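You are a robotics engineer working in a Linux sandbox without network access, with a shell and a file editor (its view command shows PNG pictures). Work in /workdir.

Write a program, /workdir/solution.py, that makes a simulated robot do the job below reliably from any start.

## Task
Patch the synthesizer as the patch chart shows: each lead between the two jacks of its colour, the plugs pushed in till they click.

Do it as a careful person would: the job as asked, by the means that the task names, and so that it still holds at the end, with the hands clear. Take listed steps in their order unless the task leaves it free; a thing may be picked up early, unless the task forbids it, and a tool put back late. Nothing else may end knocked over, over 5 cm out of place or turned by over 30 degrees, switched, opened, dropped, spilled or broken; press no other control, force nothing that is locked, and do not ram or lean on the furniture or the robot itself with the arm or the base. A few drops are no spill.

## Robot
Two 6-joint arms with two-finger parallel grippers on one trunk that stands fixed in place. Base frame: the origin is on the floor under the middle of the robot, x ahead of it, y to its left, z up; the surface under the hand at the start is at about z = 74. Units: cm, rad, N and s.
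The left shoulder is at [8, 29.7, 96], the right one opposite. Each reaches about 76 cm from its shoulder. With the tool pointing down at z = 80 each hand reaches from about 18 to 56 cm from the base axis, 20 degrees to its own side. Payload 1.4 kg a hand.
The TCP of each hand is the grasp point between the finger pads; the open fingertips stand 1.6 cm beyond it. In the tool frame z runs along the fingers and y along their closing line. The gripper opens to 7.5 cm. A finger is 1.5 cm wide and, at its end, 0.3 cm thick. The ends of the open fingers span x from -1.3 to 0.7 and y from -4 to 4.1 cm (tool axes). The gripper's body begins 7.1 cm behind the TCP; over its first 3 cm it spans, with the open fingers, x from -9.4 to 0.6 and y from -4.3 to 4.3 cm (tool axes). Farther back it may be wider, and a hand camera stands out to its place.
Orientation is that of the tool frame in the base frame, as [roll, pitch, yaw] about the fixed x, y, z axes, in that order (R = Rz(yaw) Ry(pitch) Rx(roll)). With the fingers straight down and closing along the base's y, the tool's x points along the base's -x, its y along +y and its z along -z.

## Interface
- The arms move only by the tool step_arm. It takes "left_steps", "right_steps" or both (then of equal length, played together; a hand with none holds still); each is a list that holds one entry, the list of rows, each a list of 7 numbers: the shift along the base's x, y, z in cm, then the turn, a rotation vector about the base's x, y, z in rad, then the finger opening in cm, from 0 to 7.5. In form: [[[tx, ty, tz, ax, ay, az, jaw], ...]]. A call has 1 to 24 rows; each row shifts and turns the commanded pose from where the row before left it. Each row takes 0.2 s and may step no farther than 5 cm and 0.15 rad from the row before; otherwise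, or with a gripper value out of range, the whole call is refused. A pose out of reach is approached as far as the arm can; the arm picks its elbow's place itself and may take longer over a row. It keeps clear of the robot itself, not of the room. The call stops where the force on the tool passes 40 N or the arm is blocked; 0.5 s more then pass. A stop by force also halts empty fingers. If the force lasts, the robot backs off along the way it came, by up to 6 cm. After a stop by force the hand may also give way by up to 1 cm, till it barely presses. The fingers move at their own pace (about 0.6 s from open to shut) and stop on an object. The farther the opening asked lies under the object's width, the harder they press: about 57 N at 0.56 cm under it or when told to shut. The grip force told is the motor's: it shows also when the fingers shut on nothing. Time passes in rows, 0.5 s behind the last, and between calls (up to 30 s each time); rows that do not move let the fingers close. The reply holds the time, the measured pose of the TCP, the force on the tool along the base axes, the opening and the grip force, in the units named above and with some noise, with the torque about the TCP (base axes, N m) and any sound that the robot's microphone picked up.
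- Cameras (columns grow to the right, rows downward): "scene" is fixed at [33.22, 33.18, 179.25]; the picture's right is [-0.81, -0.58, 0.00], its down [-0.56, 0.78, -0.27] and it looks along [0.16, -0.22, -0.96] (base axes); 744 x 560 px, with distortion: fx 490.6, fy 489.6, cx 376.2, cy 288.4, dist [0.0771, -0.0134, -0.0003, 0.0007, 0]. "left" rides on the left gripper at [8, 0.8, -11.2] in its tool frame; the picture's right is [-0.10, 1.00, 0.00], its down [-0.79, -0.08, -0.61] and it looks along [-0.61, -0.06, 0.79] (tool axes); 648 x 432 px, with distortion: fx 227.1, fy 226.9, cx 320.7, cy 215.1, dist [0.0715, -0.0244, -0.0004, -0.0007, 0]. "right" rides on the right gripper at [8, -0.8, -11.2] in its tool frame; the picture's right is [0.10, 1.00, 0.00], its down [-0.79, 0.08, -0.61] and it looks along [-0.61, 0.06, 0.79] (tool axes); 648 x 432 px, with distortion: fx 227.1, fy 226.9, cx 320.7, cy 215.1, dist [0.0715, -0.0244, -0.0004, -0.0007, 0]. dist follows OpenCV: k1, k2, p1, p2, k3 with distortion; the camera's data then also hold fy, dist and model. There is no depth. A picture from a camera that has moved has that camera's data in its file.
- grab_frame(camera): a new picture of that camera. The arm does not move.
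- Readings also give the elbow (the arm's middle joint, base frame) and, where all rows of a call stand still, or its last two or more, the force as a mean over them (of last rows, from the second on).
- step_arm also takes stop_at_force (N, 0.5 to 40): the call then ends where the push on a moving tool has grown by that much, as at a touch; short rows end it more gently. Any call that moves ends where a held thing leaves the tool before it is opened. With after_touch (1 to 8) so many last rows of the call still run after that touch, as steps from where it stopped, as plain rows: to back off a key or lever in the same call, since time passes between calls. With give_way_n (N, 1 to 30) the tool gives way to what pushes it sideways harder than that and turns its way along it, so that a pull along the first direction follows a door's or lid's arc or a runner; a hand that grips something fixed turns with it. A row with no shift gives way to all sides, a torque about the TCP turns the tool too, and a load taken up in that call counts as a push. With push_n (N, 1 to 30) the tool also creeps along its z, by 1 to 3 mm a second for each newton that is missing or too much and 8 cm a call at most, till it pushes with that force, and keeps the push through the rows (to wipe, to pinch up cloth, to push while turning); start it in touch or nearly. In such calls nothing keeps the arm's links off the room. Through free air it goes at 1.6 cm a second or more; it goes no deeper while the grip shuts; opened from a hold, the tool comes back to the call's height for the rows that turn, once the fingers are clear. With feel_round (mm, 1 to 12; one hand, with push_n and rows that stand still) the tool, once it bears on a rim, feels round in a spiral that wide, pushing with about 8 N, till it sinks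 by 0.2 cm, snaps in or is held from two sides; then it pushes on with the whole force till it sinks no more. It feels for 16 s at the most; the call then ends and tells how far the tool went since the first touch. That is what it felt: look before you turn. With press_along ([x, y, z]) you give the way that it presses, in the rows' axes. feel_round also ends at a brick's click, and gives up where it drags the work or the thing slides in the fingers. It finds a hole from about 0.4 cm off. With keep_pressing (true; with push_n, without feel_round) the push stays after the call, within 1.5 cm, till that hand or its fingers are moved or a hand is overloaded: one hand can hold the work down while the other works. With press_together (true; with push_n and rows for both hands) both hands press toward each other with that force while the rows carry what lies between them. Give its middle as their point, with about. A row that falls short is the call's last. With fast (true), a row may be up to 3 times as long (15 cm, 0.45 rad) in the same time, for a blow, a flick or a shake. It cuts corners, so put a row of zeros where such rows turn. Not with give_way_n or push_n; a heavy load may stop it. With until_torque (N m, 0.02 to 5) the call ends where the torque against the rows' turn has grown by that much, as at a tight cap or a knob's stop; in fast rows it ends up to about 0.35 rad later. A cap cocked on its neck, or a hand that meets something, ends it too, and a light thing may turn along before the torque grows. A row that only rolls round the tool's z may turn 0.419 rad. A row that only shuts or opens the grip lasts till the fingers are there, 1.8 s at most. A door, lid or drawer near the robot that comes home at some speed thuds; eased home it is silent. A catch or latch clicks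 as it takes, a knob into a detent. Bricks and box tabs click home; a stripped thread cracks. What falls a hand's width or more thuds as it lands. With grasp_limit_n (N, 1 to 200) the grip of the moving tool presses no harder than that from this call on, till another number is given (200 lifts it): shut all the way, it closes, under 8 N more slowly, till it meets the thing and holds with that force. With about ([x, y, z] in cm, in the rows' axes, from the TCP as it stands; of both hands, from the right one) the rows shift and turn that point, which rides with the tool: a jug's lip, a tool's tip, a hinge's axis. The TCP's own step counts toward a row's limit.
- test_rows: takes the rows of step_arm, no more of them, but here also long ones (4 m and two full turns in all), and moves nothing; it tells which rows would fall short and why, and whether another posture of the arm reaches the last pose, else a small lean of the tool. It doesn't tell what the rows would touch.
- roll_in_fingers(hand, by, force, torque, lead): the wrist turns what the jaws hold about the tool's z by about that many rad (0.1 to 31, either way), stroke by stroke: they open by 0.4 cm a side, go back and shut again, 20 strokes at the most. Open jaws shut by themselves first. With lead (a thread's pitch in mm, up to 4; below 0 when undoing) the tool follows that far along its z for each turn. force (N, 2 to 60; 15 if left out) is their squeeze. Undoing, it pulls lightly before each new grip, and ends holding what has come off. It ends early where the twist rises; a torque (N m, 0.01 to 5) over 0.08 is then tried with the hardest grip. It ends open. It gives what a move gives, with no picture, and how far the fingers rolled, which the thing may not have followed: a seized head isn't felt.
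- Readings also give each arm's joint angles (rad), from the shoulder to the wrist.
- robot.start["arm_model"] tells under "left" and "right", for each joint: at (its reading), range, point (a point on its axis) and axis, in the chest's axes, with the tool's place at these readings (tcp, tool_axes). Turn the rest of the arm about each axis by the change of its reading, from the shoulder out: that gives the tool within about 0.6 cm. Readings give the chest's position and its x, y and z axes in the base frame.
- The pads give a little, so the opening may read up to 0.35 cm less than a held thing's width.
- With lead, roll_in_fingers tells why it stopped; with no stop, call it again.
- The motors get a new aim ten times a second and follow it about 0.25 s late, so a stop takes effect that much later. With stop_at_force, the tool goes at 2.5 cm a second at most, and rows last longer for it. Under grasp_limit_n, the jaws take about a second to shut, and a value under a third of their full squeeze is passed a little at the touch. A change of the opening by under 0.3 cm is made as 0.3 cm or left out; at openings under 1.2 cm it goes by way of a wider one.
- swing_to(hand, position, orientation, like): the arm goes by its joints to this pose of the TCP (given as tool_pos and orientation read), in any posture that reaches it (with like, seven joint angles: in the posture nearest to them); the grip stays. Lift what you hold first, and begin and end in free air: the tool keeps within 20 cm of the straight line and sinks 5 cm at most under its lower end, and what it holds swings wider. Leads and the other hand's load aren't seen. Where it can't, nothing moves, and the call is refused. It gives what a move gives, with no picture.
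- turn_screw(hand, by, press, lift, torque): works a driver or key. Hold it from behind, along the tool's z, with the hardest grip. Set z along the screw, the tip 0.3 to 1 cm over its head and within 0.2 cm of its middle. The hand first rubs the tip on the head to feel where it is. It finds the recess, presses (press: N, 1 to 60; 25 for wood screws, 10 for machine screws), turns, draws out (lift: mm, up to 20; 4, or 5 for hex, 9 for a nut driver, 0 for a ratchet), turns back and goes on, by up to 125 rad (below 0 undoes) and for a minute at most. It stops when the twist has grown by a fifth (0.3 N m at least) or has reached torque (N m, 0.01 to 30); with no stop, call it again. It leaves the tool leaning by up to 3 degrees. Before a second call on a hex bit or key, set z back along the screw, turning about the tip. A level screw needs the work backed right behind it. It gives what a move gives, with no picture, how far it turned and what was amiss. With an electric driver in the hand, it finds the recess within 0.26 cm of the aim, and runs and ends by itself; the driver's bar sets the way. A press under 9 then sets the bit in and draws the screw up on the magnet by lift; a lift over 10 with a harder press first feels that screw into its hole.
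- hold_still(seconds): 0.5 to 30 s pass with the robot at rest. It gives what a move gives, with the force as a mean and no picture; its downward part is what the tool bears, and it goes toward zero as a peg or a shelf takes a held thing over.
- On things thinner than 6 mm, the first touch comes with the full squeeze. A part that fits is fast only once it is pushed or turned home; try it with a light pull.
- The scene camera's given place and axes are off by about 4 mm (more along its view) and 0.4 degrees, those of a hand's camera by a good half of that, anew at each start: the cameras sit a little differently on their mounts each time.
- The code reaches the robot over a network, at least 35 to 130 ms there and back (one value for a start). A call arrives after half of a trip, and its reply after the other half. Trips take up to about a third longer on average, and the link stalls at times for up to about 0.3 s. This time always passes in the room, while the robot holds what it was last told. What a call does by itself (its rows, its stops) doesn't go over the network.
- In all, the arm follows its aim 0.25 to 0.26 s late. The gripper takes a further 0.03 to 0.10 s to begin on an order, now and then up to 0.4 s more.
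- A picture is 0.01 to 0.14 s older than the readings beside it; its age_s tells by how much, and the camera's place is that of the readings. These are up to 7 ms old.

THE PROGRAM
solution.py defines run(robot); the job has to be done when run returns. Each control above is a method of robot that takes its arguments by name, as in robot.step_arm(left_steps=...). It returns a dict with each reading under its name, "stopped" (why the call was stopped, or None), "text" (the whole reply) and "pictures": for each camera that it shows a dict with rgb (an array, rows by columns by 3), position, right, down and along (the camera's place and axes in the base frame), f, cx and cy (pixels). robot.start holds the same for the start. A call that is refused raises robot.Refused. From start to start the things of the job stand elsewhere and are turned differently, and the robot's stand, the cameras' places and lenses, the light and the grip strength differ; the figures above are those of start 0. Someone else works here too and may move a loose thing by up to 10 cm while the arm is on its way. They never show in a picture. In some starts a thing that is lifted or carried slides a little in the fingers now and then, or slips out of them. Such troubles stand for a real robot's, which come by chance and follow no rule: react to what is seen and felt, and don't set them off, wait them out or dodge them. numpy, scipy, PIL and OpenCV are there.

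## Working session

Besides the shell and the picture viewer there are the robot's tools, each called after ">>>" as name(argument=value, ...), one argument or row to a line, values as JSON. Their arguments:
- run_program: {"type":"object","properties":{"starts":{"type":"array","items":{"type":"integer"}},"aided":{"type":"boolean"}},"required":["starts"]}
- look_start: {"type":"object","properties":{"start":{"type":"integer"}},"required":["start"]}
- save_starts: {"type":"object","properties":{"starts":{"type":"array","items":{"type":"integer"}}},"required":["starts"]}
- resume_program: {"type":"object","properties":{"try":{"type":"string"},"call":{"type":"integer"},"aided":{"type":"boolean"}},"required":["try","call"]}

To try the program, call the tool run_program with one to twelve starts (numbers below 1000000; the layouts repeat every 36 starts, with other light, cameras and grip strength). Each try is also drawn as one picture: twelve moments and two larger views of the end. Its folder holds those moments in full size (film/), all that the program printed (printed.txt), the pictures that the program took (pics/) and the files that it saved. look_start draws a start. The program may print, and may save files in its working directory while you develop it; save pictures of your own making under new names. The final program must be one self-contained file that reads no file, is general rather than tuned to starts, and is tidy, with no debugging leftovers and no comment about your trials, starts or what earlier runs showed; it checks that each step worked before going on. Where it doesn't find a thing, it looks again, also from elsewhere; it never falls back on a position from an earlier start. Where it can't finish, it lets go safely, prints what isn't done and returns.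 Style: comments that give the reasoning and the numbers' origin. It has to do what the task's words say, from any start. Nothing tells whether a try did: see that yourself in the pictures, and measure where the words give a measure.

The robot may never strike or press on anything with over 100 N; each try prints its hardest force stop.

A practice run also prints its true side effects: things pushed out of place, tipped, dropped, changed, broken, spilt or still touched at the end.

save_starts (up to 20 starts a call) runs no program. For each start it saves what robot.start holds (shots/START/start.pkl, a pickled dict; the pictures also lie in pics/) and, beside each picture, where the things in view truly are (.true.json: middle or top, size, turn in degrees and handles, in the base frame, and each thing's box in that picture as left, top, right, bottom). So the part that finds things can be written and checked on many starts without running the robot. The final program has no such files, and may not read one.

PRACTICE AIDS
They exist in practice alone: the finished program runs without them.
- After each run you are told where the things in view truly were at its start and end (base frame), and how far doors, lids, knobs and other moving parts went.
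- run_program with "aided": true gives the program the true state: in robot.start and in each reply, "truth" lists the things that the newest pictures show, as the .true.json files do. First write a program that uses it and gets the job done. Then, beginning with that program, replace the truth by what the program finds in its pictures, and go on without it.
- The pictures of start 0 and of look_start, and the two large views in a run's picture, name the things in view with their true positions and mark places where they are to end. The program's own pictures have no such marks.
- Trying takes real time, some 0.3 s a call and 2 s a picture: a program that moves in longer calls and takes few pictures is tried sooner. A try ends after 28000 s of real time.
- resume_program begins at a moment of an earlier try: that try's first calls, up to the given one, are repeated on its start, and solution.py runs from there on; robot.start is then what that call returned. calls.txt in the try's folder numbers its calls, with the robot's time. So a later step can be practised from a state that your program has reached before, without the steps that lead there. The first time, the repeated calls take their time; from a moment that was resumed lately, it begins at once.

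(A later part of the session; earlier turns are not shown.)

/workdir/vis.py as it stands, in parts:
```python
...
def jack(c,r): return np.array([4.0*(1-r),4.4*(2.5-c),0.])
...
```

```bash
cd /workdir; mkdir -p src; cat > src/a_geom.py <<'E'
import numpy as np
import cv2
from scipy.optimize import least_squares
from scipy.spatial.transform import Rotation

cv2.setNumThreads(1)
rad = np.radians

# ---------------------------------------------------------------- geometry

UP = np.array([0., 0., 1.])
SIDE = {'left': 1, 'right': -1}
OTHER = {'left': 'right', 'right': 'left'}
TABLE = 74.0
FINGERS_DOWN = np.diag([-1., 1., -1.])


def unit(v):
    v = np.asarray(v, float)
    return v / np.maximum(np.linalg.norm(v, axis=-1, keepdims=True), 1e-9)


def norm(v):
    return float(np.linalg.norm(v))


def turn(v):
    return cv2.Rodrigues(np.asarray(v, float))[0]


def turn_vector(R):
    return Rotation.from_matrix(R).as_rotvec()


def rot_x(a):
    c, s = np.cos(a), np.sin(a)
    return np.array([[1, 0, 0], [0, c, -s], [0, s, c]])


def rot_y(a):
    c, s = np.cos(a), np.sin(a)
    return np.array([[c, 0, s], [0, 1, 0], [-s, 0, c]])


def rot_z(a):
    c, s = np.cos(a), np.sin(a)
    return np.array([[c, -s, 0], [s, c, 0], [0, 0, 1]])


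def level(heading):
    return np.array([np.cos(heading), np.sin(heading), 0.])


def angle(a, b):
    return float(np.arccos(np.clip(unit(a) @ unit(b), -1, 1)))


def tool(heading, lean):
    """Fingers leaning from straight down toward the heading, the camera on the low side."""
    return rot_z(heading) @ rot_y(-lean) @ FINGERS_DOWN


class Pose:
    def __init__(self, p, R):
        self.p, self.R = np.asarray(p, float), R

    def __mul__(self, other):
        return Pose(self.at(other.p), self.R @ other.R)

    def inverse(self):
        return Pose(-self.R.T @ self.p, self.R.T)

    def at(self, local):
        return np.asarray(local, float) @ self.R.T + self.p

    def local(self, point):
        return (np.asarray(point, float) - self.p) @ self.R

    def shifted(self, d):
        return Pose(self.p + d, self.R)

    def nudged(self, x):
        return Pose(self.p + x[:3], turn(x[3:]) @ self.R)

    def to(self, other):
        return np.r_[other.p - self.p, turn_vector(other.R @ self.R.T)]


def placed(R, local, point):
    """The tool pose of orientation R that has its point `local` at `point`."""
    return Pose(point - R @ np.asarray(local, float), R)


# ---------------------------------------------------------------- the arms
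# Link lengths and joint ranges are those of robot.start["arm_model"].

LIMITS = np.array([[-2.58, 3.02], [-1.53, 2.05], [0.45, 3.05],
                   [-1.535, 1.535], [0.04, 3.10], [-2.059, 2.059]])
WRIST_TO_TCP = np.array([4.4, 0., 16.63])


def shoulder(hand):
    return np.array([6., 30. * SIDE[hand], 96.])


def bearing(hand, point):
    d = point - shoulder(hand)
    return float(np.arctan2(d[1], d[0]))


def forward(hand, q):
    """The tool's pose and the points shoulder, elbow, end of forearm, wrist."""
    s = SIDE[hand]
    R = rot_z(-s * q[0])
    top = shoulder(hand) + R @ [2, 0, 0]
    R = R @ rot_y(q[1])
    elbow = top + R @ [0, 0, 26.4]
    R = R @ rot_y(q[2] - np.pi / 2)
    fore = elbow + R @ [24.5, 0, 6]
    R = R @ rot_y(q[3] - np.pi / 2)
    wrist = fore + R @ [0, 0, -7.4]
    R = R @ rot_x(np.pi / 2 - q[4]) @ FINGERS_DOWN @ rot_z(-s * q[5])
    return Pose(wrist + R @ WRIST_TO_TCP, R), np.array([top, elbow, fore, wrist])


def joints(hand, pose):
    """Elbow-up joint angles; out of reach, the elbow comes out beyond its limit."""
    s = SIDE[hand]
    w = pose.p - pose.R @ WRIST_TO_TCP - shoulder(hand)
    swing = np.arctan2(w[1], w[0])
    R = rot_z(-swing) @ pose.R
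    side = np.arcsin(np.clip(R[1, 2], -1, 1))
    pitch = np.arctan2(-R[0, 2], -R[2, 2])
    M = (rot_y(pitch) @ rot_x(side) @ FINGERS_DOWN).T @ R
    u, v = np.hypot(w[0], w[1]) - 2 + 7.4 * np.sin(pitch), w[2] + 7.4 * np.cos(pitch)
    upper, fore = 26.4, np.hypot(24.5, 6)
    bend = np.arccos(np.clip((u * u + v * v - upper ** 2 - fore ** 2) / (2 * upper * fore), -1, 1))
    q2 = np.arctan2(u, v) - np.arctan2(fore * np.sin(bend), upper + fore * np.cos(bend))
    q3 = bend + np.arctan2(6, 24.5)
    return np.array([-s * swing, q2, q3, pitch - q2 - q3 + np.pi, np.pi / 2 + side,
                     -s * np.arctan2(M[1, 0], M[0, 0])])


def leeway(q):
    return float(np.minimum(q - LIMITS[:, 0], LIMITS[:, 1] - q).min())


# ---------------------------------------------------------------- pictures

class View:
    """A picture with its camera's model and pose (x right, y down, z along)."""

    def __init__(self, picture, pose=None):
        self.picture = picture
        self.rgb = picture['rgb']
        axes = np.array([picture['right'], picture['down'], picture['along']], float).T
        self.pose = pose or Pose(picture['position'], Rotation.from_matrix(axes).as_matrix())
        self.f = np.array([picture['f'], picture.get('fy', picture['f'])])
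        self.c = np.array([picture['cx'], picture['cy']])
        self.dist = np.array(picture.get('dist', np.zeros(5)), float)

    def moved(self, pose):
        view = object.__new__(View)
        view.__dict__.update(self.__dict__, pose=pose)
        return view

    def pixel(self, points):
        d = self.pose.local(points)
        z = np.maximum(d[..., 2], 1e-3)
        x, y = d[..., 0] / z, d[..., 1] / z
        k1, k2, p1, p2, k3 = self.dist
        r = np.minimum(x * x + y * y, 3.)    # the lens model holds only inside the picture
        g = 1 + r * (k1 + r * (k2 + r * k3))
        return np.stack([x * g + 2 * p1 * x * y + p2 * (r + 2 * x * x),
                         y * g + p1 * (r + 2 * y * y) + 2 * p2 * x * y], -1) * self.f + self.c

    def inside(self, uv, border=2):
        h, w = self.rgb.shape[:2]
        return ((uv[..., 0] >= border) & (uv[..., 0] < w - border)
                & (uv[..., 1] >= border) & (uv[..., 1] < h - border))

    def plan(self, frame, corner, size, scale, image=None):
        """The plane z = 0 of a frame as a map: x up, y to the left, from its top left corner."""
        rows, cols = np.mgrid[:int(round(size[0] * scale)), :int(round(size[1] * scale))]
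        local = np.stack([corner[0] - (rows + .5) / scale, corner[1] - (cols + .5) / scale,
                          np.zeros(rows.shape)], -1)
        uv = np.clip(self.pixel(frame.at(local)), -9, 9999).astype(np.float32)
        return cv2.remap(self.rgb if image is None else image, uv[..., 0], uv[..., 1], cv2.INTER_LINEAR)
E
cat > src/b_panel.py <<'E'


# ---------------------------------------------------------------- the panel
# Panel frame: origin amid the jacks, x toward the knobs, y to the left. Sizes as measured on
# rectified pictures of the synthesizer: jacks 4.4 by 4.0 cm apart, rings 1.9 cm across.

PANEL_Z = TABLE + 5.1
FAR, NEAR, HALF = 12.0, -7.0, 14.5
MODULES = ['SEQ', 'OSC', 'LFO', 'ENV', 'FILTER', 'AMP']
LABELS = [['PITCH', 'WIDTH', 'SINE', 'GATE', 'CUT', 'IN'],
          ['GATE', 'OUT', 'RAMP', 'OUT', 'IN', 'PAN'],
          ['TICK', 'PITCH', 'SYNC', 'FLIP', 'OUT', 'LEVEL']]
GRID = [(col, row) for row in range(3) for col in range(6)]


def jack_place(jack):
    return np.array([4.0 * (1 - jack[1]), 4.4 * (2.5 - jack[0]), 0.])


def jack_name(jack):
    return f'{MODULES[jack[0]]} {LABELS[jack[1]][jack[0]]}'


def panel_pose(x, y, yaw, z=PANEL_Z):
    return Pose([x, y, z], rot_z(yaw))


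def panel_drawing(scale):
    """The red channel of the panel, its words drawn as bars of their length."""
    k = 40
    image = np.full((int((FAR - NEAR) * k), int(2 * HALF * k)), 55, np.uint8)

    def px(x, y):
        return int(round((HALF - y) * k - .5)), int(round((FAR - x) * k - .5))

    for s in (1, -1):
        cv2.rectangle(image, px(FAR, HALF * s), px(NEAR, 13.4 * s), 120, -1)
    for col, row in GRID:
        x, y, _ = jack_place((col, row))
        word = 0.26 * len(LABELS[row][col])
        cv2.circle(image, px(x, y), int(0.95 * k), 135, -1)
        cv2.circle(image, px(x, y), int(0.35 * k), 25, -1)
        cv2.rectangle(image, px(x - 1.2, y + word), px(x - 1.85, y - word), 150, -1)
        if row == 0:
            word = 0.27 * len(MODULES[col]) + 0.15
            cv2.rectangle(image, px(7.1, y + 2.1), px(5.55, y - 2.1), 215, -1)
            cv2.rectangle(image, px(6.7, y + word), px(5.95, y - word), 165, -1)
            cv2.circle(image, px(10.1, y), int(0.95 * k), 25, -1)
    return cv2.resize(image, None, fx=scale / k, fy=scale / k, interpolation=cv2.INTER_AREA)


def detail(grey, fine, coarse):
    """Band-passed log brightness, which is the same in any light."""
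    g = np.log(grey.astype(np.float32) + 25)
    return cv2.GaussianBlur(g, (0, 0), fine) - cv2.GaussianBlur(g, (0, 0), coarse)


def best_match(image, template):
    """Correlation, row and column of the template's best place; 0 if that lies on the rim."""
    m = cv2.matchTemplate(image, template, cv2.TM_CCOEFF_NORMED)
    _, score, _, (col, row) = cv2.minMaxLoc(m)
    if not (0 < col < m.shape[1] - 1 and 0 < row < m.shape[0] - 1):
        return 0., row, col

    def between(a, b, c):
        return 0.5 * (a - c) / min(a - 2 * b + c, -1e-9)

    return score, row + between(*m[row - 1:row + 2, col]), col + between(*m[row, col - 1:col + 2])


def search_panel(view):
    """The synthesizer anywhere on the table before the robot: correlation and pose."""
    scale, template = 4, detail(panel_drawing(4), 0.8, 4)
    best = (0., None)
    for yaw in rad(np.arange(-40, 41, 2.)):
        frame = panel_pose(46, 0, yaw)
        image = view.plan(frame, (38, 52), (72, 104), scale)[..., 0]
        score, row, col = best_match(detail(image, 0.6, 4), template)
        if score > best[0]:
            best = score, Pose(frame.at([38 - row / scale - FAR, 52 - col / scale - HALF, 0]), frame.R)
    return best


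def aim_roughly(view, panel):
    """Corrects a hand camera's pose that may be off by up to 9 degrees, on the whole panel."""
    scale = 3
    template = detail(panel_drawing(scale), 0.7, 3)[4 * scale:]    # without the knobs, which stand up
    soft = cv2.GaussianBlur(view.rgb[..., 0], (0, 0), 1)
    best = (-1., view)
    for a in range(-9, 10, 3):
        for b in range(-9, 10, 3):
            for c in range(-9, 10, 3):
                trial = view.moved(view.pose.nudged(np.r_[0, 0, 0, rad([a, b, c])]))
                image = trial.plan(panel, (FAR - 4 + 2, HALF + 2), (19, 2 * HALF + 4), scale, soft)
                score, row, col = best_match(detail(image, 0.5, 3), template)
                if score > best[0]:
                    shift = panel.R @ [row / scale - 2, col / scale - 2, 0]
                    best = score, trial.moved(trial.pose.shifted(shift))
    return best[1]


PANEL_DETAIL = detail(panel_drawing(10), 1.0, 12)


def ring_drawing():
    r = np.hypot(*np.mgrid[-12:13, -12:13]) / 10
    grey = 52 + 78 * np.clip((0.95 - r) * 10 + .5, 0, 1) - 110 * np.clip((0.35 - r) * 10 + .5, 0, 1)
    return cv2.GaussianBlur(grey.astype(np.float32), (0, 0), 1.0)


def find_marks(view, panel, reach, rings_only):
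    """Panel points and their pixels: jacks with their labels and the gaps in the name strip,
    or, free of any error in the drawn words, the rings alone."""
    image = detail(view.plan(panel, (FAR + 2, HALF + 2), (FAR - NEAR + 4, 2 * HALF + 4), 10)[..., 0], 0.7, 12)
    spots = [(jack_place(j), (12, 12, 12) if rings_only else (13, 20, 17)) for j in GRID]
    if not rings_only:
        spots += [(np.array([6.3, 4.4 * k, 0]), (13, 13, 20)) for k in range(-2, 3)]
    n, ring = int(reach * 10), ring_drawing()
    points, pixels = [], []
    for place, (up, down, side) in spots:
        r, c = int((FAR - place[0]) * 10), int((HALF - place[1]) * 10)
        template = ring if rings_only else PANEL_DETAIL[r - up:r + down + 1, c - side:c + side + 1]
        score, row, col = best_match(image[r + 20 - up - n:r + 21 + down + n,
                                           c + 20 - side - n:c + 21 + side + n], template)
        start = np.array([FAR - (r + .5) / 10, HALF - (c + .5) / 10, 0]) if rings_only else place
        pixel = view.pixel(panel.at(start - [(row - n) / 10, (col - n) / 10, 0]))
        if score > 0.55 and view.inside(pixel, 6):
            points.append(place)
            pixels.append(pixel)
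    return np.array(points), np.array(pixels)


def fit_panel(view, panel, slack):
    """Refits the camera's pose to the panel; slack is its doubt in cm and rad.
    Gives the refitted view and the rings that agree with it, or None."""
    weight = 0.3 / np.repeat(slack, 3)
    x = np.zeros(6)
    for reach, rings_only in ((1.4, False), (0.8, False), (0.4, True)):
        points, pixels = find_marks(view.moved(view.pose.nudged(x)), panel, reach, rings_only)
        if len(points) < 4:
            return None

        def misfit(x):
            return np.r_[(view.moved(view.pose.nudged(x)).pixel(panel.at(points)) - pixels).ravel(), x * weight]

        for loss in ('soft_l1', 'cauchy'):
            x = least_squares(misfit, x, loss=loss, f_scale=0.7, x_scale=np.repeat(slack, 3), max_nfev=30).x
    good = np.linalg.norm(misfit(x)[:-6].reshape(-1, 2), axis=1) < 1
    return (view.moved(view.pose.nudged(x)), points[good], pixels[good]) if good.sum() >= 4 else None
E
cat > src/e_rig.py <<'E'


# ---------------------------------------------------------------- the robot

class Trouble(Exception):
    """A step did not work; the caller sorts things out and tries again."""


class Hand:
    def __init__(self, name, start):
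        self.name = name
        self.offsets = np.zeros(6)    # true joint angles minus those read
        self.read(start)
        self.command = self.reading
        self.jaw = 7.5
        self.given_mount = self.reading.inverse() * View(start['pictures'][name]).pose
        self.mount = self.given_mount
        self.plug = None              # the held plug, in the tool frame

    def read(self, reply):
        n = self.name
        self.reading = Pose(reply[n + '_tool_pos'],
                            Rotation.from_euler('xyz', reply[n + '_orientation']).as_matrix())
        self.width = reply[n + '_grip_width']
        self.force = np.array(reply.get(n + '_mean force', reply[n + '_ft_force']), float)

    def true(self, reading):
        return forward(self.name, joints(self.name, reading) + self.offsets)[0]

    def angles(self, pose):
        return joints(self.name, pose) - self.offsets

    def leeway(self, pose):
        return leeway(self.angles(pose))

    @property
    def pose(self):
        return self.true(self.reading)

    @property
    def aim(self):
        return self.true(self.command)


def eased(n):
    """Shares of a way for n rows, with a smooth start and stop that leaves a hanging plug still."""
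    t = np.arange(1, n + 1) / n
    return t - np.sin(2 * np.pi * t) / (2 * np.pi)


class Rig:
    """Moves the hands by their true poses and takes pictures with their true camera poses."""

    def __init__(self, robot):
        self.robot = robot
        self.hands = {name: Hand(name, robot.start) for name in SIDE}
        self.scene_pose = View(robot.start['pictures']['scene']).pose
        self.heard = ''

    def note(self, reply):
        for hand in self.hands.values():
            hand.read(reply)
        self.heard = str(reply.get('heard', ''))
        self.short = any('out of reach' in key for key in reply)
        self.stopped = reply['stopped']
        return reply

    def send(self, paths, **options):
        """Plays true poses, one a row, for one or both hands. True if all rows were played."""
        count = len(next(iter(paths.values())))
        for first in range(0, count, 24):
            steps = {}
            for hand, path in paths.items():
                rows = []
                for pose in path[first:first + 24]:
                    command = forward(hand.name, hand.angles(pose))[0]
                    step = hand.command.to(command)
                    step *= min(1, 4.95 / max(norm(step[:3]), 1e-9), 0.148 / max(norm(step[3:]), 1e-9))
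                    hand.command = hand.command.nudged(step)
                    rows.append([*map(float, step), float(hand.jaw)])
                steps[hand.name + '_steps'] = [rows]
            self.note(self.robot.step_arm(**steps, **options))
            cut = bool(self.stopped or self.short)
            for hand in paths:
                if cut or 'push_n' in options or norm(hand.command.p - hand.reading.p) > 1.5:
                    hand.command = hand.reading
            if cut:
                return False
        return True

    def move(self, goals, speed=15., straight=True, rest=0, **options):
        """Goes to the goals {hand: pose} at a mean speed in cm/s, on straight lines or by the joints."""
        ways = {hand: self.way(hand, hand.aim, goal, straight) for hand, goal in goals.items()}
        rows = 1
        for way in ways.values():
            poses = [way(t) for t in np.linspace(0, 1, 9)]
            steps = np.array([a.to(b) for a, b in zip(poses, poses[1:])])
            length, swing = 8 * np.linalg.norm(steps.reshape(-1, 2, 3), axis=2).max(0)
            rows = max(rows, int(np.ceil(max(length / (0.2 * speed), length / 2.4, swing / 0.07))))
        shares = np.r_[eased(rows), np.ones(rest)]
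        return self.send({hand: [way(t) for t in shares] for hand, way in ways.items()}, **options)

    @staticmethod
    def way(hand, start, goal, straight):
        if straight:
            step = start.to(goal)
            return lambda t: start.nudged(step * t)
        a, b = joints(hand.name, start), joints(hand.name, goal)
        return lambda t: forward(hand.name, a + (b - a) * t)[0]

    def settle(self, hand, goal, within=0.08, tries=3):
        """Friction leaves the hand short of its aim: aims beyond by what is missing."""
        for _ in range(tries):
            error = hand.pose.to(goal)
            if norm(error[:3]) < within:
                break
            self.send({hand: [hand.aim.nudged(error)]})

    def grip(self, hand, jaw, **options):
        hand.jaw = jaw
        self.send({hand: [hand.aim] * 2}, **options)

    def wait(self, seconds):
        self.note(self.robot.hold_still(seconds=seconds))

    def look(self, hand=None):
        name = hand.name if hand else 'scene'
        view = View(self.robot.grab_frame(camera=name)['pictures'][name])
        if hand is None:
            return view.moved(self.scene_pose)
        view.reading = view.pose * hand.given_mount.inverse()
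        view.hand = hand
        return view.moved(hand.true(view.reading) * hand.mount)
E
cat > src/f_calib.py <<'E'


# ---------------------------------------------------------------- calibration

def calibrate(rig, panel, sightings):
    """Fits the joints' zero errors, the cameras' mounts and the synthesizer's place to sightings
    (view, points, pixels) of its jacks. Gives the panel's pose and each sighting's misfit in pixels."""
    # The doubts are those that the robot's description gives for joints and cameras.
    arm = np.r_[rad([1.5, 1, 1, 3.5, 3.5, 3.5]), [0.2] * 3, [rad(0.25)] * 3]
    doubt = np.r_[arm, arm, [0.4, 0.4, 0.8], [rad(0.4)] * 3, [3, 3, 0.1, 0.15]]
    scene = View(rig.robot.start['pictures']['scene']).pose
    hands = list(rig.hands.values())
    angles = [joints(v.hand.name, v.reading) if hasattr(v, 'hand') else None for v, _, _ in sightings]
    yaw = np.arctan2(panel.R[1, 0], panel.R[0, 0])

    def unpack(z):
        x = z * doubt
        arms = {h: (x[12 * k:12 * k + 6], h.given_mount.nudged(x[12 * k + 6:12 * k + 12]))
                for k, h in enumerate(hands)}
        return arms, scene.nudged(x[24:30]), panel_pose(panel.p[0] + x[30], panel.p[1] + x[31],
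                                                        yaw + x[32], PANEL_Z + x[33])

    def errors(z):
        arms, scene_pose, place = unpack(z)
        for (view, points, pixels), q in zip(sightings, angles):
            pose = scene_pose
            if q is not None:
                offsets, mount = arms[view.hand]
                pose = forward(view.hand.name, q + offsets)[0] * mount
            yield view.moved(pose).pixel(place.at(points)) - pixels

    def misfit(z):
        # The play of the joints, about 1 mm, shifts all jacks of a picture alike: 1 pixel.
        parts = [np.r_[((e - e.mean(0)) / 0.6).ravel(), e.mean(0) / (0.8 if q is not None else 0.2)]
                 for e, q in zip(errors(z), angles)]
        return np.concatenate(parts + [z])

    z = least_squares(misfit, np.zeros(len(doubt)), loss='soft_l1', f_scale=2., max_nfev=25).x
    arms, rig.scene_pose, place = unpack(z)
    for hand in hands:
        hand.offsets, hand.mount = arms[hand]
    return place, [float(np.sqrt((e ** 2).sum(1).mean())) for e in errors(z)]


def viewpoint(hand, target, heading, lean, distance):
    """A tool pose whose camera has the target amid the part of its picture that the gripper leaves
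    free, as near as the arm can get to the wished lean and distance."""
    for more in range(0, 12):
        R = tool(bearing(hand.name, target) + heading * (1 - more / 14), rad(lean + 3 * more))
        pose = placed(R, hand.mount.p, target - R @ unit([-0.27, 0, 1]) * (distance + 0.7 * more))
        if hand.leeway(pose) > 0.1 and min(pose.p[2], pose.at(hand.mount.p)[2]) > PANEL_Z + 7:
            return pose
    return None


def parking(hand):
    return Pose([24, 40 * SIDE[hand.name], 99], tool(0, rad(20)))


def survey(rig):
    """Finds the synthesizer and calibrates both arms and the scene camera on its jacks."""
    rig.move({hand: parking(hand) for hand in rig.hands.values()}, straight=False)
    scene = rig.look()
    score, panel = search_panel(scene)
    seen = fit_panel(scene, panel, (0.5, 0.005)) if score > 0.45 else None
    if seen is None:
        raise Trouble('the synthesizer is not to be seen')
    sightings = [(scene,) + seen[1:]]
    for hand in rig.hands.values():
        taken = 0
        for heading, lean, distance in ((0, 5, 33), (0.8, 15, 27), (0.5, 50, 30), (0, 25, 20),
                                        (-0.5, 50, 30), (-0.8, 15, 27)):
            pose = viewpoint(hand, panel.at([1.5, 0, 0]), heading * SIDE[hand.name], lean, distance)
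            if pose is None:
                continue
            rig.move({hand: pose}, straight=False, rest=1)
            view = rig.look(hand)
            seen = fit_panel(aim_roughly(view, panel) if taken < 2 else view, panel, (2., 0.1))
            if seen is not None and len(seen[1]) >= 8:
                sightings.append((view,) + seen[1:])
                taken += 1
                panel, misfits = calibrate(rig, panel, sightings)
        rig.move({hand: parking(hand)}, straight=False)
    print('misfits', np.round(misfits, 1), [len(s[1]) for s in sightings])
    return panel
E
cat > build.sh <<'E'
#!/bin/bash
cd /workdir; cat src/[a-z]_*.py > core.py; python3 -m py_compile core.py
E
chmod +x build.sh; ./build.sh
cat > dbg.py <<'E'
import sys,pickle,time,os
sys.path.insert(0,'/workdir')
import numpy as np
np.set_printoptions(precision=2,suppress=True,linewidth=170)
class Wrap:
    """logs every call to log.txt"""
    def __init__(s,robot):
        s.r=robot; s.start=robot.start; s.Refused=robot.Refused; s.n=0; s.f=open('log.txt','w',buffering=1); s.truth=robot.start.get('truth'); s.t=0
        sys.stdout=s.f
    def __getattr__(s,name):
        def f(**kw):
            r=getattr(s.r,name)(**kw); s.n+=1
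            if 'truth' in r: s.truth=r['truth']
            if 't' in r:
                s.t=r['t']
                ex={k:v for k,v in r.items() if not any(k.endswith(e) for e in ['tool_pos','orientation','ft_force','wrist_torque','grip_width','grasp_force','joint angles','elbow',"tool's z of",'mean force']) and k not in ('text','t','pictures','truth','chest position','chest axes') and v is not None}
                hs=[h for h in ('left','right') if h+'_steps' in kw] or ['left','right']
                print(f"  #{s.n} {r['t']}",*[f"{h[0]}:{r[h+'_tool_pos']} F{r[h+'_ft_force']} w{r[h+'_grip_width']}" for h in hs],{k:v for k,v in kw.items() if 'steps' not in k} or '',ex or '')
            else: print(f'  #{s.n}',name,kw)
            return r
        return f
def say(*a): print(*a,file=sys.__stdout__); print(*a)
def save(obj,name): pickle.dump(obj,open(name,'wb'))
E
cat > solution.py <<'E'
import sys; sys.path.insert(0,'/workdir')
from dbg import *
from core import *
def run(robot):
    robot=Wrap(robot); rig=Rig(robot); t=time.process_time()
    panel=survey(rig)
    say(robot.n,panel.p,np.degrees(turn_vector(panel.R)),time.process_time()-t)
    for h in rig.hands.values(): say(np.degrees(h.offsets),h.given_mount.to(h.mount)*[1,1,1,57,57,57], h.mount.p)
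    save((panel,rig.hands,rig.scene_pose),'state.pkl')
E
```

```text
(no output)
```

>>> run_program(
  starts=[0,1],
)

```text
start 0: the program ran to its end; ended at 70 s after 30 calls; force stops 0; side effects: none; picture: runs/009_start0/film.png
truly, at the start (base frame, cm): red patch lead middle [48.6, -35.2, 74.3]; red plug middle [45.8, -26.0, 74.7], turned -27.0 degrees; red plug middle [49.9, -25.7, 74.7], turned -56.0 degrees; yellow patch lead middle [42.4, 32.2, 74.3]; yellow plug middle [38.0, 23.0, 74.7], turned -39.0 degrees; yellow plug middle [42.0, 22.0, 74.7], turned -95.0 degrees; green patch lead middle [67.8, -30.3, 74.3]; green plug middle [63.2, -21.3, 74.7], turned -14.0 degrees; green plug middle [67.3, -20.2, 74.7], turned -57.0 degrees; blue patch lead middle [27.7, 27.2, 74.3]; blue plug middle [26.3, 17.2, 74.7], turned -74.0 degrees; blue plug middle [30.5, 17.5, 74.7], turned -17.0 degrees; pink patch lead middle [39.9, -32.1, 74.3]; pink plug middle [37.7, -22.1, 74.7], turned -26.0 degrees; pink plug middle [41.9, -22.1, 74.7], turned -30.0 degrees; purple patch lead middle [48.9, 34.4, 74.3]
truly, at the end (base frame, cm): red patch lead middle [48.6, -35.2, 74.3]; red plug middle [45.8, -26.0, 74.7], turned -27.0 degrees; red plug middle [49.9, -25.7, 74.7], turned -56.0 degrees; yellow patch lead middle [42.4, 32.2, 74.3]; yellow plug middle [38.0, 23.0, 74.7], turned -39.0 degrees; yellow plug middle [42.0, 22.0, 74.7], turned -95.0 degrees; green patch lead middle [67.8, -30.3, 74.3]; green plug middle [63.2, -21.3, 74.7], turned -14.0 degrees; green plug middle [67.3, -20.2, 74.7], turned -57.0 degrees; blue patch lead middle [27.7, 27.2, 74.3]; blue plug middle [26.3, 17.2, 74.7], turned -74.0 degrees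; blue plug middle [30.5, 17.5, 74.7], turned -17.0 degrees; pink patch lead middle [39.9, -32.1, 74.3]; pink plug middle [37.7, -22.1, 74.7], turned -26.0 degrees; pink plug middle [41.9, -22.1, 74.7], turned -30.0 degrees; purple patch lead middle [48.9, 34.4, 74.3]
30 [46.38 -0.14 79.11] [ 0.    0.   -5.91] 3.3623923259999997
[-2.25  2.38  0.44  7.36 -8.45 -3.34] [-0.38 -4.87 -0.05  0.33 -8.79  0.17] [  7.61  -4.   -11.31]
[-2.12  0.24  0.3   2.08 -2.29 -5.92] [-0.02  0.3   0.04  0.03  0.01 -0.11] [  7.95  -0.45 -11.06]

start 1: the program ran to its end; ended at 71 s after 30 calls; force stops 0; side effects: none; picture: runs/009_start1/film.png
truly, at the start (base frame, cm): red patch lead middle [43.4, -50.8, 74.4]; red plug middle [42.9, -41.2, 74.7], turned -57.0 degrees; red plug middle [47.1, -41.1, 74.7], turned -19.0 degrees; yellow patch lead middle [34.8, 15.8, 74.3]; yellow plug middle [32.2, 5.9, 74.7], turned 2.0 degrees; yellow plug middle [36.5, 5.9, 74.7], turned -171.0 degrees; green patch lead middle [55.6, -51.0, 74.3]; green plug middle [52.6, -41.3, 74.7], turned -24.0 degrees; green plug middle [56.8, -40.9, 74.7], turned -67.0 degrees; blue patch lead middle [31.5, 3.6, 74.3]; blue plug middle [25.4, -4.5, 74.7], turned -82.0 degrees; blue plug middle [29.1, -6.3, 74.7], turned -46.0 degrees; pink patch lead middle [36.9, -50.6, 74.3]; pink plug middle [33.3, -41.1, 74.7], turned -17.0 degrees; pink plug middle [37.4, -40.5, 74.7], turned -18.0 degrees; purple patch lead middle [46.5, 16.5, 74.3]
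truly, at the end (base frame, cm): red patch lead middle [43.4, -50.8, 74.4]; red plug middle [42.9, -41.2, 74.7], turned -57.0 degrees; red plug middle [47.1, -41.1, 74.7], turned -19.0 degrees; yellow patch lead middle [34.8, 15.8, 74.3]; yellow plug middle [32.2, 5.9, 74.7], turned 2.0 degrees; yellow plug middle [36.5, 5.9, 74.7], turned -171.0 degrees; green patch lead middle [55.6, -51.0, 74.3]; green plug middle [52.6, -41.3, 74.7], turned -24.0 degrees; green plug middle [56.8, -40.9, 74.7], turned -67.0 degrees; blue patch lead middle [31.5, 3.6, 74.3]; blue plug middle [25.4, -4.5, 74.7], turned -82.0 degrees; blue plug middle [29.1, -6.3, 74.7], turned -46.0 degrees; pink patch lead middle [36.9, -50.6, 74.3]; pink plug middle [33.3, -41.1, 74.7], turned -17.0 degrees; pink plug middle [37.4, -40.5, 74.7], turned -18.0 degrees; purple patch lead middle [46.5, 16.5, 74.3]
30 [ 41.03 -17.35  79.12] [ 0.    0.   -0.12] 3.6767177510000004
[ 5.39 -0.33  0.6  -4.44 -5.34  3.64] [ 0.83  0.6  -0.32  0.03 -0.14 -0.13] [  8.71   1.31 -11.59]
[-2.93  0.42  4.42  0.01 -1.23 -3.9 ] [-2.03  2.07 -0.86 -6.35 -4.54 -0.16] [  5.86   1.34 -11.9 ]
```

```bash
cd /workdir; grep -h misfits runs/009*/log.txt; grep -h "reach\|stopped" runs/009*/log.txt
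```

```text
misfits [0.2 1.4 2.9 2.  2.7] [18, 18, 15, 18, 14]
misfits [ 0.1  7.6 13.1  3.5  7.5  2.2] [18, 16, 14, 15, 9, 15]
```

```bash
cd /workdir; ls; ls src runs; cat build.sh; cat src/a_geom.py
```

```text
__pycache__
build.sh
cal.pkl
core.py
crop.py
dbg.py
dev.py
geo.py
kin.py
pics
runs
sheet.py
shots
solution.py
src
start0
synths.pkl
t1.py
t2.py
v
vis.py
runs:
002_start1
004_start0
005_start0
006_start0
007_start0
008_start0
008_start13
008_start5
009_start0
009_start1

src:
a_geom.py
b_panel.py
e_rig.py
f_calib.py
#!/bin/bash
cd /workdir; cat src/[a-z]_*.py > core.py; python3 -m py_compile core.py
import numpy as np
import cv2
from scipy.optimize import least_squares
from scipy.spatial.transform import Rotation

cv2.setNumThreads(1)
rad = np.radians

# ---------------------------------------------------------------- geometry

UP = np.array([0., 0., 1.])
SIDE = {'left': 1, 'right': -1}
OTHER = {'left': 'right', 'right': 'left'}
TABLE = 74.0
FINGERS_DOWN = np.diag([-1., 1., -1.])


def unit(v):
    v = np.asarray(v, float)
    return v / np.maximum(np.linalg.norm(v, axis=-1, keepdims=True), 1e-9)


def norm(v):
    return float(np.linalg.norm(v))


def turn(v):
    return cv2.Rodrigues(np.asarray(v, float))[0]


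def turn_vector(R):
    return Rotation.from_matrix(R).as_rotvec()


def rot_x(a):
    c, s = np.cos(a), np.sin(a)
    return np.array([[1, 0, 0], [0, c, -s], [0, s, c]])


def rot_y(a):
    c, s = np.cos(a), np.sin(a)
    return np.array([[c, 0, s], [0, 1, 0], [-s, 0, c]])


def rot_z(a):
    c, s = np.cos(a), np.sin(a)
    return np.array([[c, -s, 0], [s, c, 0], [0, 0, 1]])


def level(heading):
    return np.array([np.cos(heading), np.sin(heading), 0.])


def angle(a, b):
    return float(np.arccos(np.clip(unit(a) @ unit(b), -1, 1)))


def tool(heading, lean):
    """Fingers leaning from straight down toward the heading, the camera on the low side."""
    return rot_z(heading) @ rot_y(-lean) @ FINGERS_DOWN


class Pose:
    def __init__(self, p, R):
        self.p, self.R = np.asarray(p, float), R

    def __mul__(self, other):
        return Pose(self.at(other.p), self.R @ other.R)

    def inverse(self):
        return Pose(-self.R.T @ self.p, self.R.T)

    def at(self, local):
        return np.asarray(local, float) @ self.R.T + self.p

    def local(self, point):
        return (np.asarray(point, float) - self.p) @ self.R

    def shifted(self, d):
        return Pose(self.p + d, self.R)

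    def nudged(self, x):
        return Pose(self.p + x[:3], turn(x[3:]) @ self.R)

    def to(self, other):
        return np.r_[other.p - self.p, turn_vector(other.R @ self.R.T)]


def placed(R, local, point):
    """The tool pose of orientation R that has its point `local` at `point`."""
    return Pose(point - R @ np.asarray(local, float), R)


# ---------------------------------------------------------------- the arms
# Link lengths and joint ranges are those of robot.start["arm_model"].

LIMITS = np.array([[-2.58, 3.02], [-1.53, 2.05], [0.45, 3.05],
                   [-1.535, 1.535], [0.04, 3.10], [-2.059, 2.059]])
WRIST_TO_TCP = np.array([4.4, 0., 16.63])


def shoulder(hand):
    return np.array([6., 30. * SIDE[hand], 96.])


def bearing(hand, point):
    d = point - shoulder(hand)
    return float(np.arctan2(d[1], d[0]))


def forward(hand, q):
    """The tool's pose and the points shoulder, elbow, end of forearm, wrist."""
    s = SIDE[hand]
    R = rot_z(-s * q[0])
    top = shoulder(hand) + R @ [2, 0, 0]
    R = R @ rot_y(q[1])
    elbow = top + R @ [0, 0, 26.4]
    R = R @ rot_y(q[2] - np.pi / 2)
    fore = elbow + R @ [24.5, 0, 6]
    R = R @ rot_y(q[3] - np.pi / 2)
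    wrist = fore + R @ [0, 0, -7.4]
    R = R @ rot_x(np.pi / 2 - q[4]) @ FINGERS_DOWN @ rot_z(-s * q[5])
    return Pose(wrist + R @ WRIST_TO_TCP, R), np.array([top, elbow, fore, wrist])


def joints(hand, pose):
    """Elbow-up joint angles; out of reach, the elbow comes out beyond its limit."""
    s = SIDE[hand]
    w = pose.p - pose.R @ WRIST_TO_TCP - shoulder(hand)
    swing = np.arctan2(w[1], w[0])
    R = rot_z(-swing) @ pose.R
    side = np.arcsin(np.clip(R[1, 2], -1, 1))
    pitch = np.arctan2(-R[0, 2], -R[2, 2])
    M = (rot_y(pitch) @ rot_x(side) @ FINGERS_DOWN).T @ R
    u, v = np.hypot(w[0], w[1]) - 2 + 7.4 * np.sin(pitch), w[2] + 7.4 * np.cos(pitch)
    upper, fore = 26.4, np.hypot(24.5, 6)
    bend = np.arccos(np.clip((u * u + v * v - upper ** 2 - fore ** 2) / (2 * upper * fore), -1, 1))
    q2 = np.arctan2(u, v) - np.arctan2(fore * np.sin(bend), upper + fore * np.cos(bend))
    q3 = bend + np.arctan2(6, 24.5)
    return np.array([-s * swing, q2, q3, pitch - q2 - q3 + np.pi, np.pi / 2 + side,
                     -s * np.arctan2(M[1, 0], M[0, 0])])


def leeway(q):
    return float(np.minimum(q - LIMITS[:, 0], LIMITS[:, 1] - q).min())


# ---------------------------------------------------------------- pictures

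class View:
    """A picture with its camera's model and pose (x right, y down, z along)."""

    def __init__(self, picture, pose=None):
        self.picture = picture
        self.rgb = picture['rgb']
        axes = np.array([picture['right'], picture['down'], picture['along']], float).T
        self.pose = pose or Pose(picture['position'], Rotation.from_matrix(axes).as_matrix())
        self.f = np.array([picture['f'], picture.get('fy', picture['f'])])
        self.c = np.array([picture['cx'], picture['cy']])
        self.dist = np.array(picture.get('dist', np.zeros(5)), float)

    def moved(self, pose):
        view = object.__new__(View)
        view.__dict__.update(self.__dict__, pose=pose)
        return view

    def pixel(self, points):
        d = self.pose.local(points)
        z = np.maximum(d[..., 2], 1e-3)
        x, y = d[..., 0] / z, d[..., 1] / z
        k1, k2, p1, p2, k3 = self.dist
        r = np.minimum(x * x + y * y, 3.)    # the lens model holds only inside the picture
        g = 1 + r * (k1 + r * (k2 + r * k3))
        return np.stack([x * g + 2 * p1 * x * y + p2 * (r + 2 * x * x),
                         y * g + p1 * (r + 2 * y * y) + 2 * p2 * x * y], -1) * self.f + self.c

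    def inside(self, uv, border=2):
        h, w = self.rgb.shape[:2]
        return ((uv[..., 0] >= border) & (uv[..., 0] < w - border)
                & (uv[..., 1] >= border) & (uv[..., 1] < h - border))

    def plan(self, frame, corner, size, scale, image=None):
        """The plane z = 0 of a frame as a map: x up, y to the left, from its top left corner."""
        rows, cols = np.mgrid[:int(round(size[0] * scale)), :int(round(size[1] * scale))]
        local = np.stack([corner[0] - (rows + .5) / scale, corner[1] - (cols + .5) / scale,
                          np.zeros(rows.shape)], -1)
        uv = np.clip(self.pixel(frame.at(local)), -9, 9999).astype(np.float32)
        return cv2.remap(self.rgb if image is None else image, uv[..., 0], uv[..., 1], cv2.INTER_LINEAR)
```

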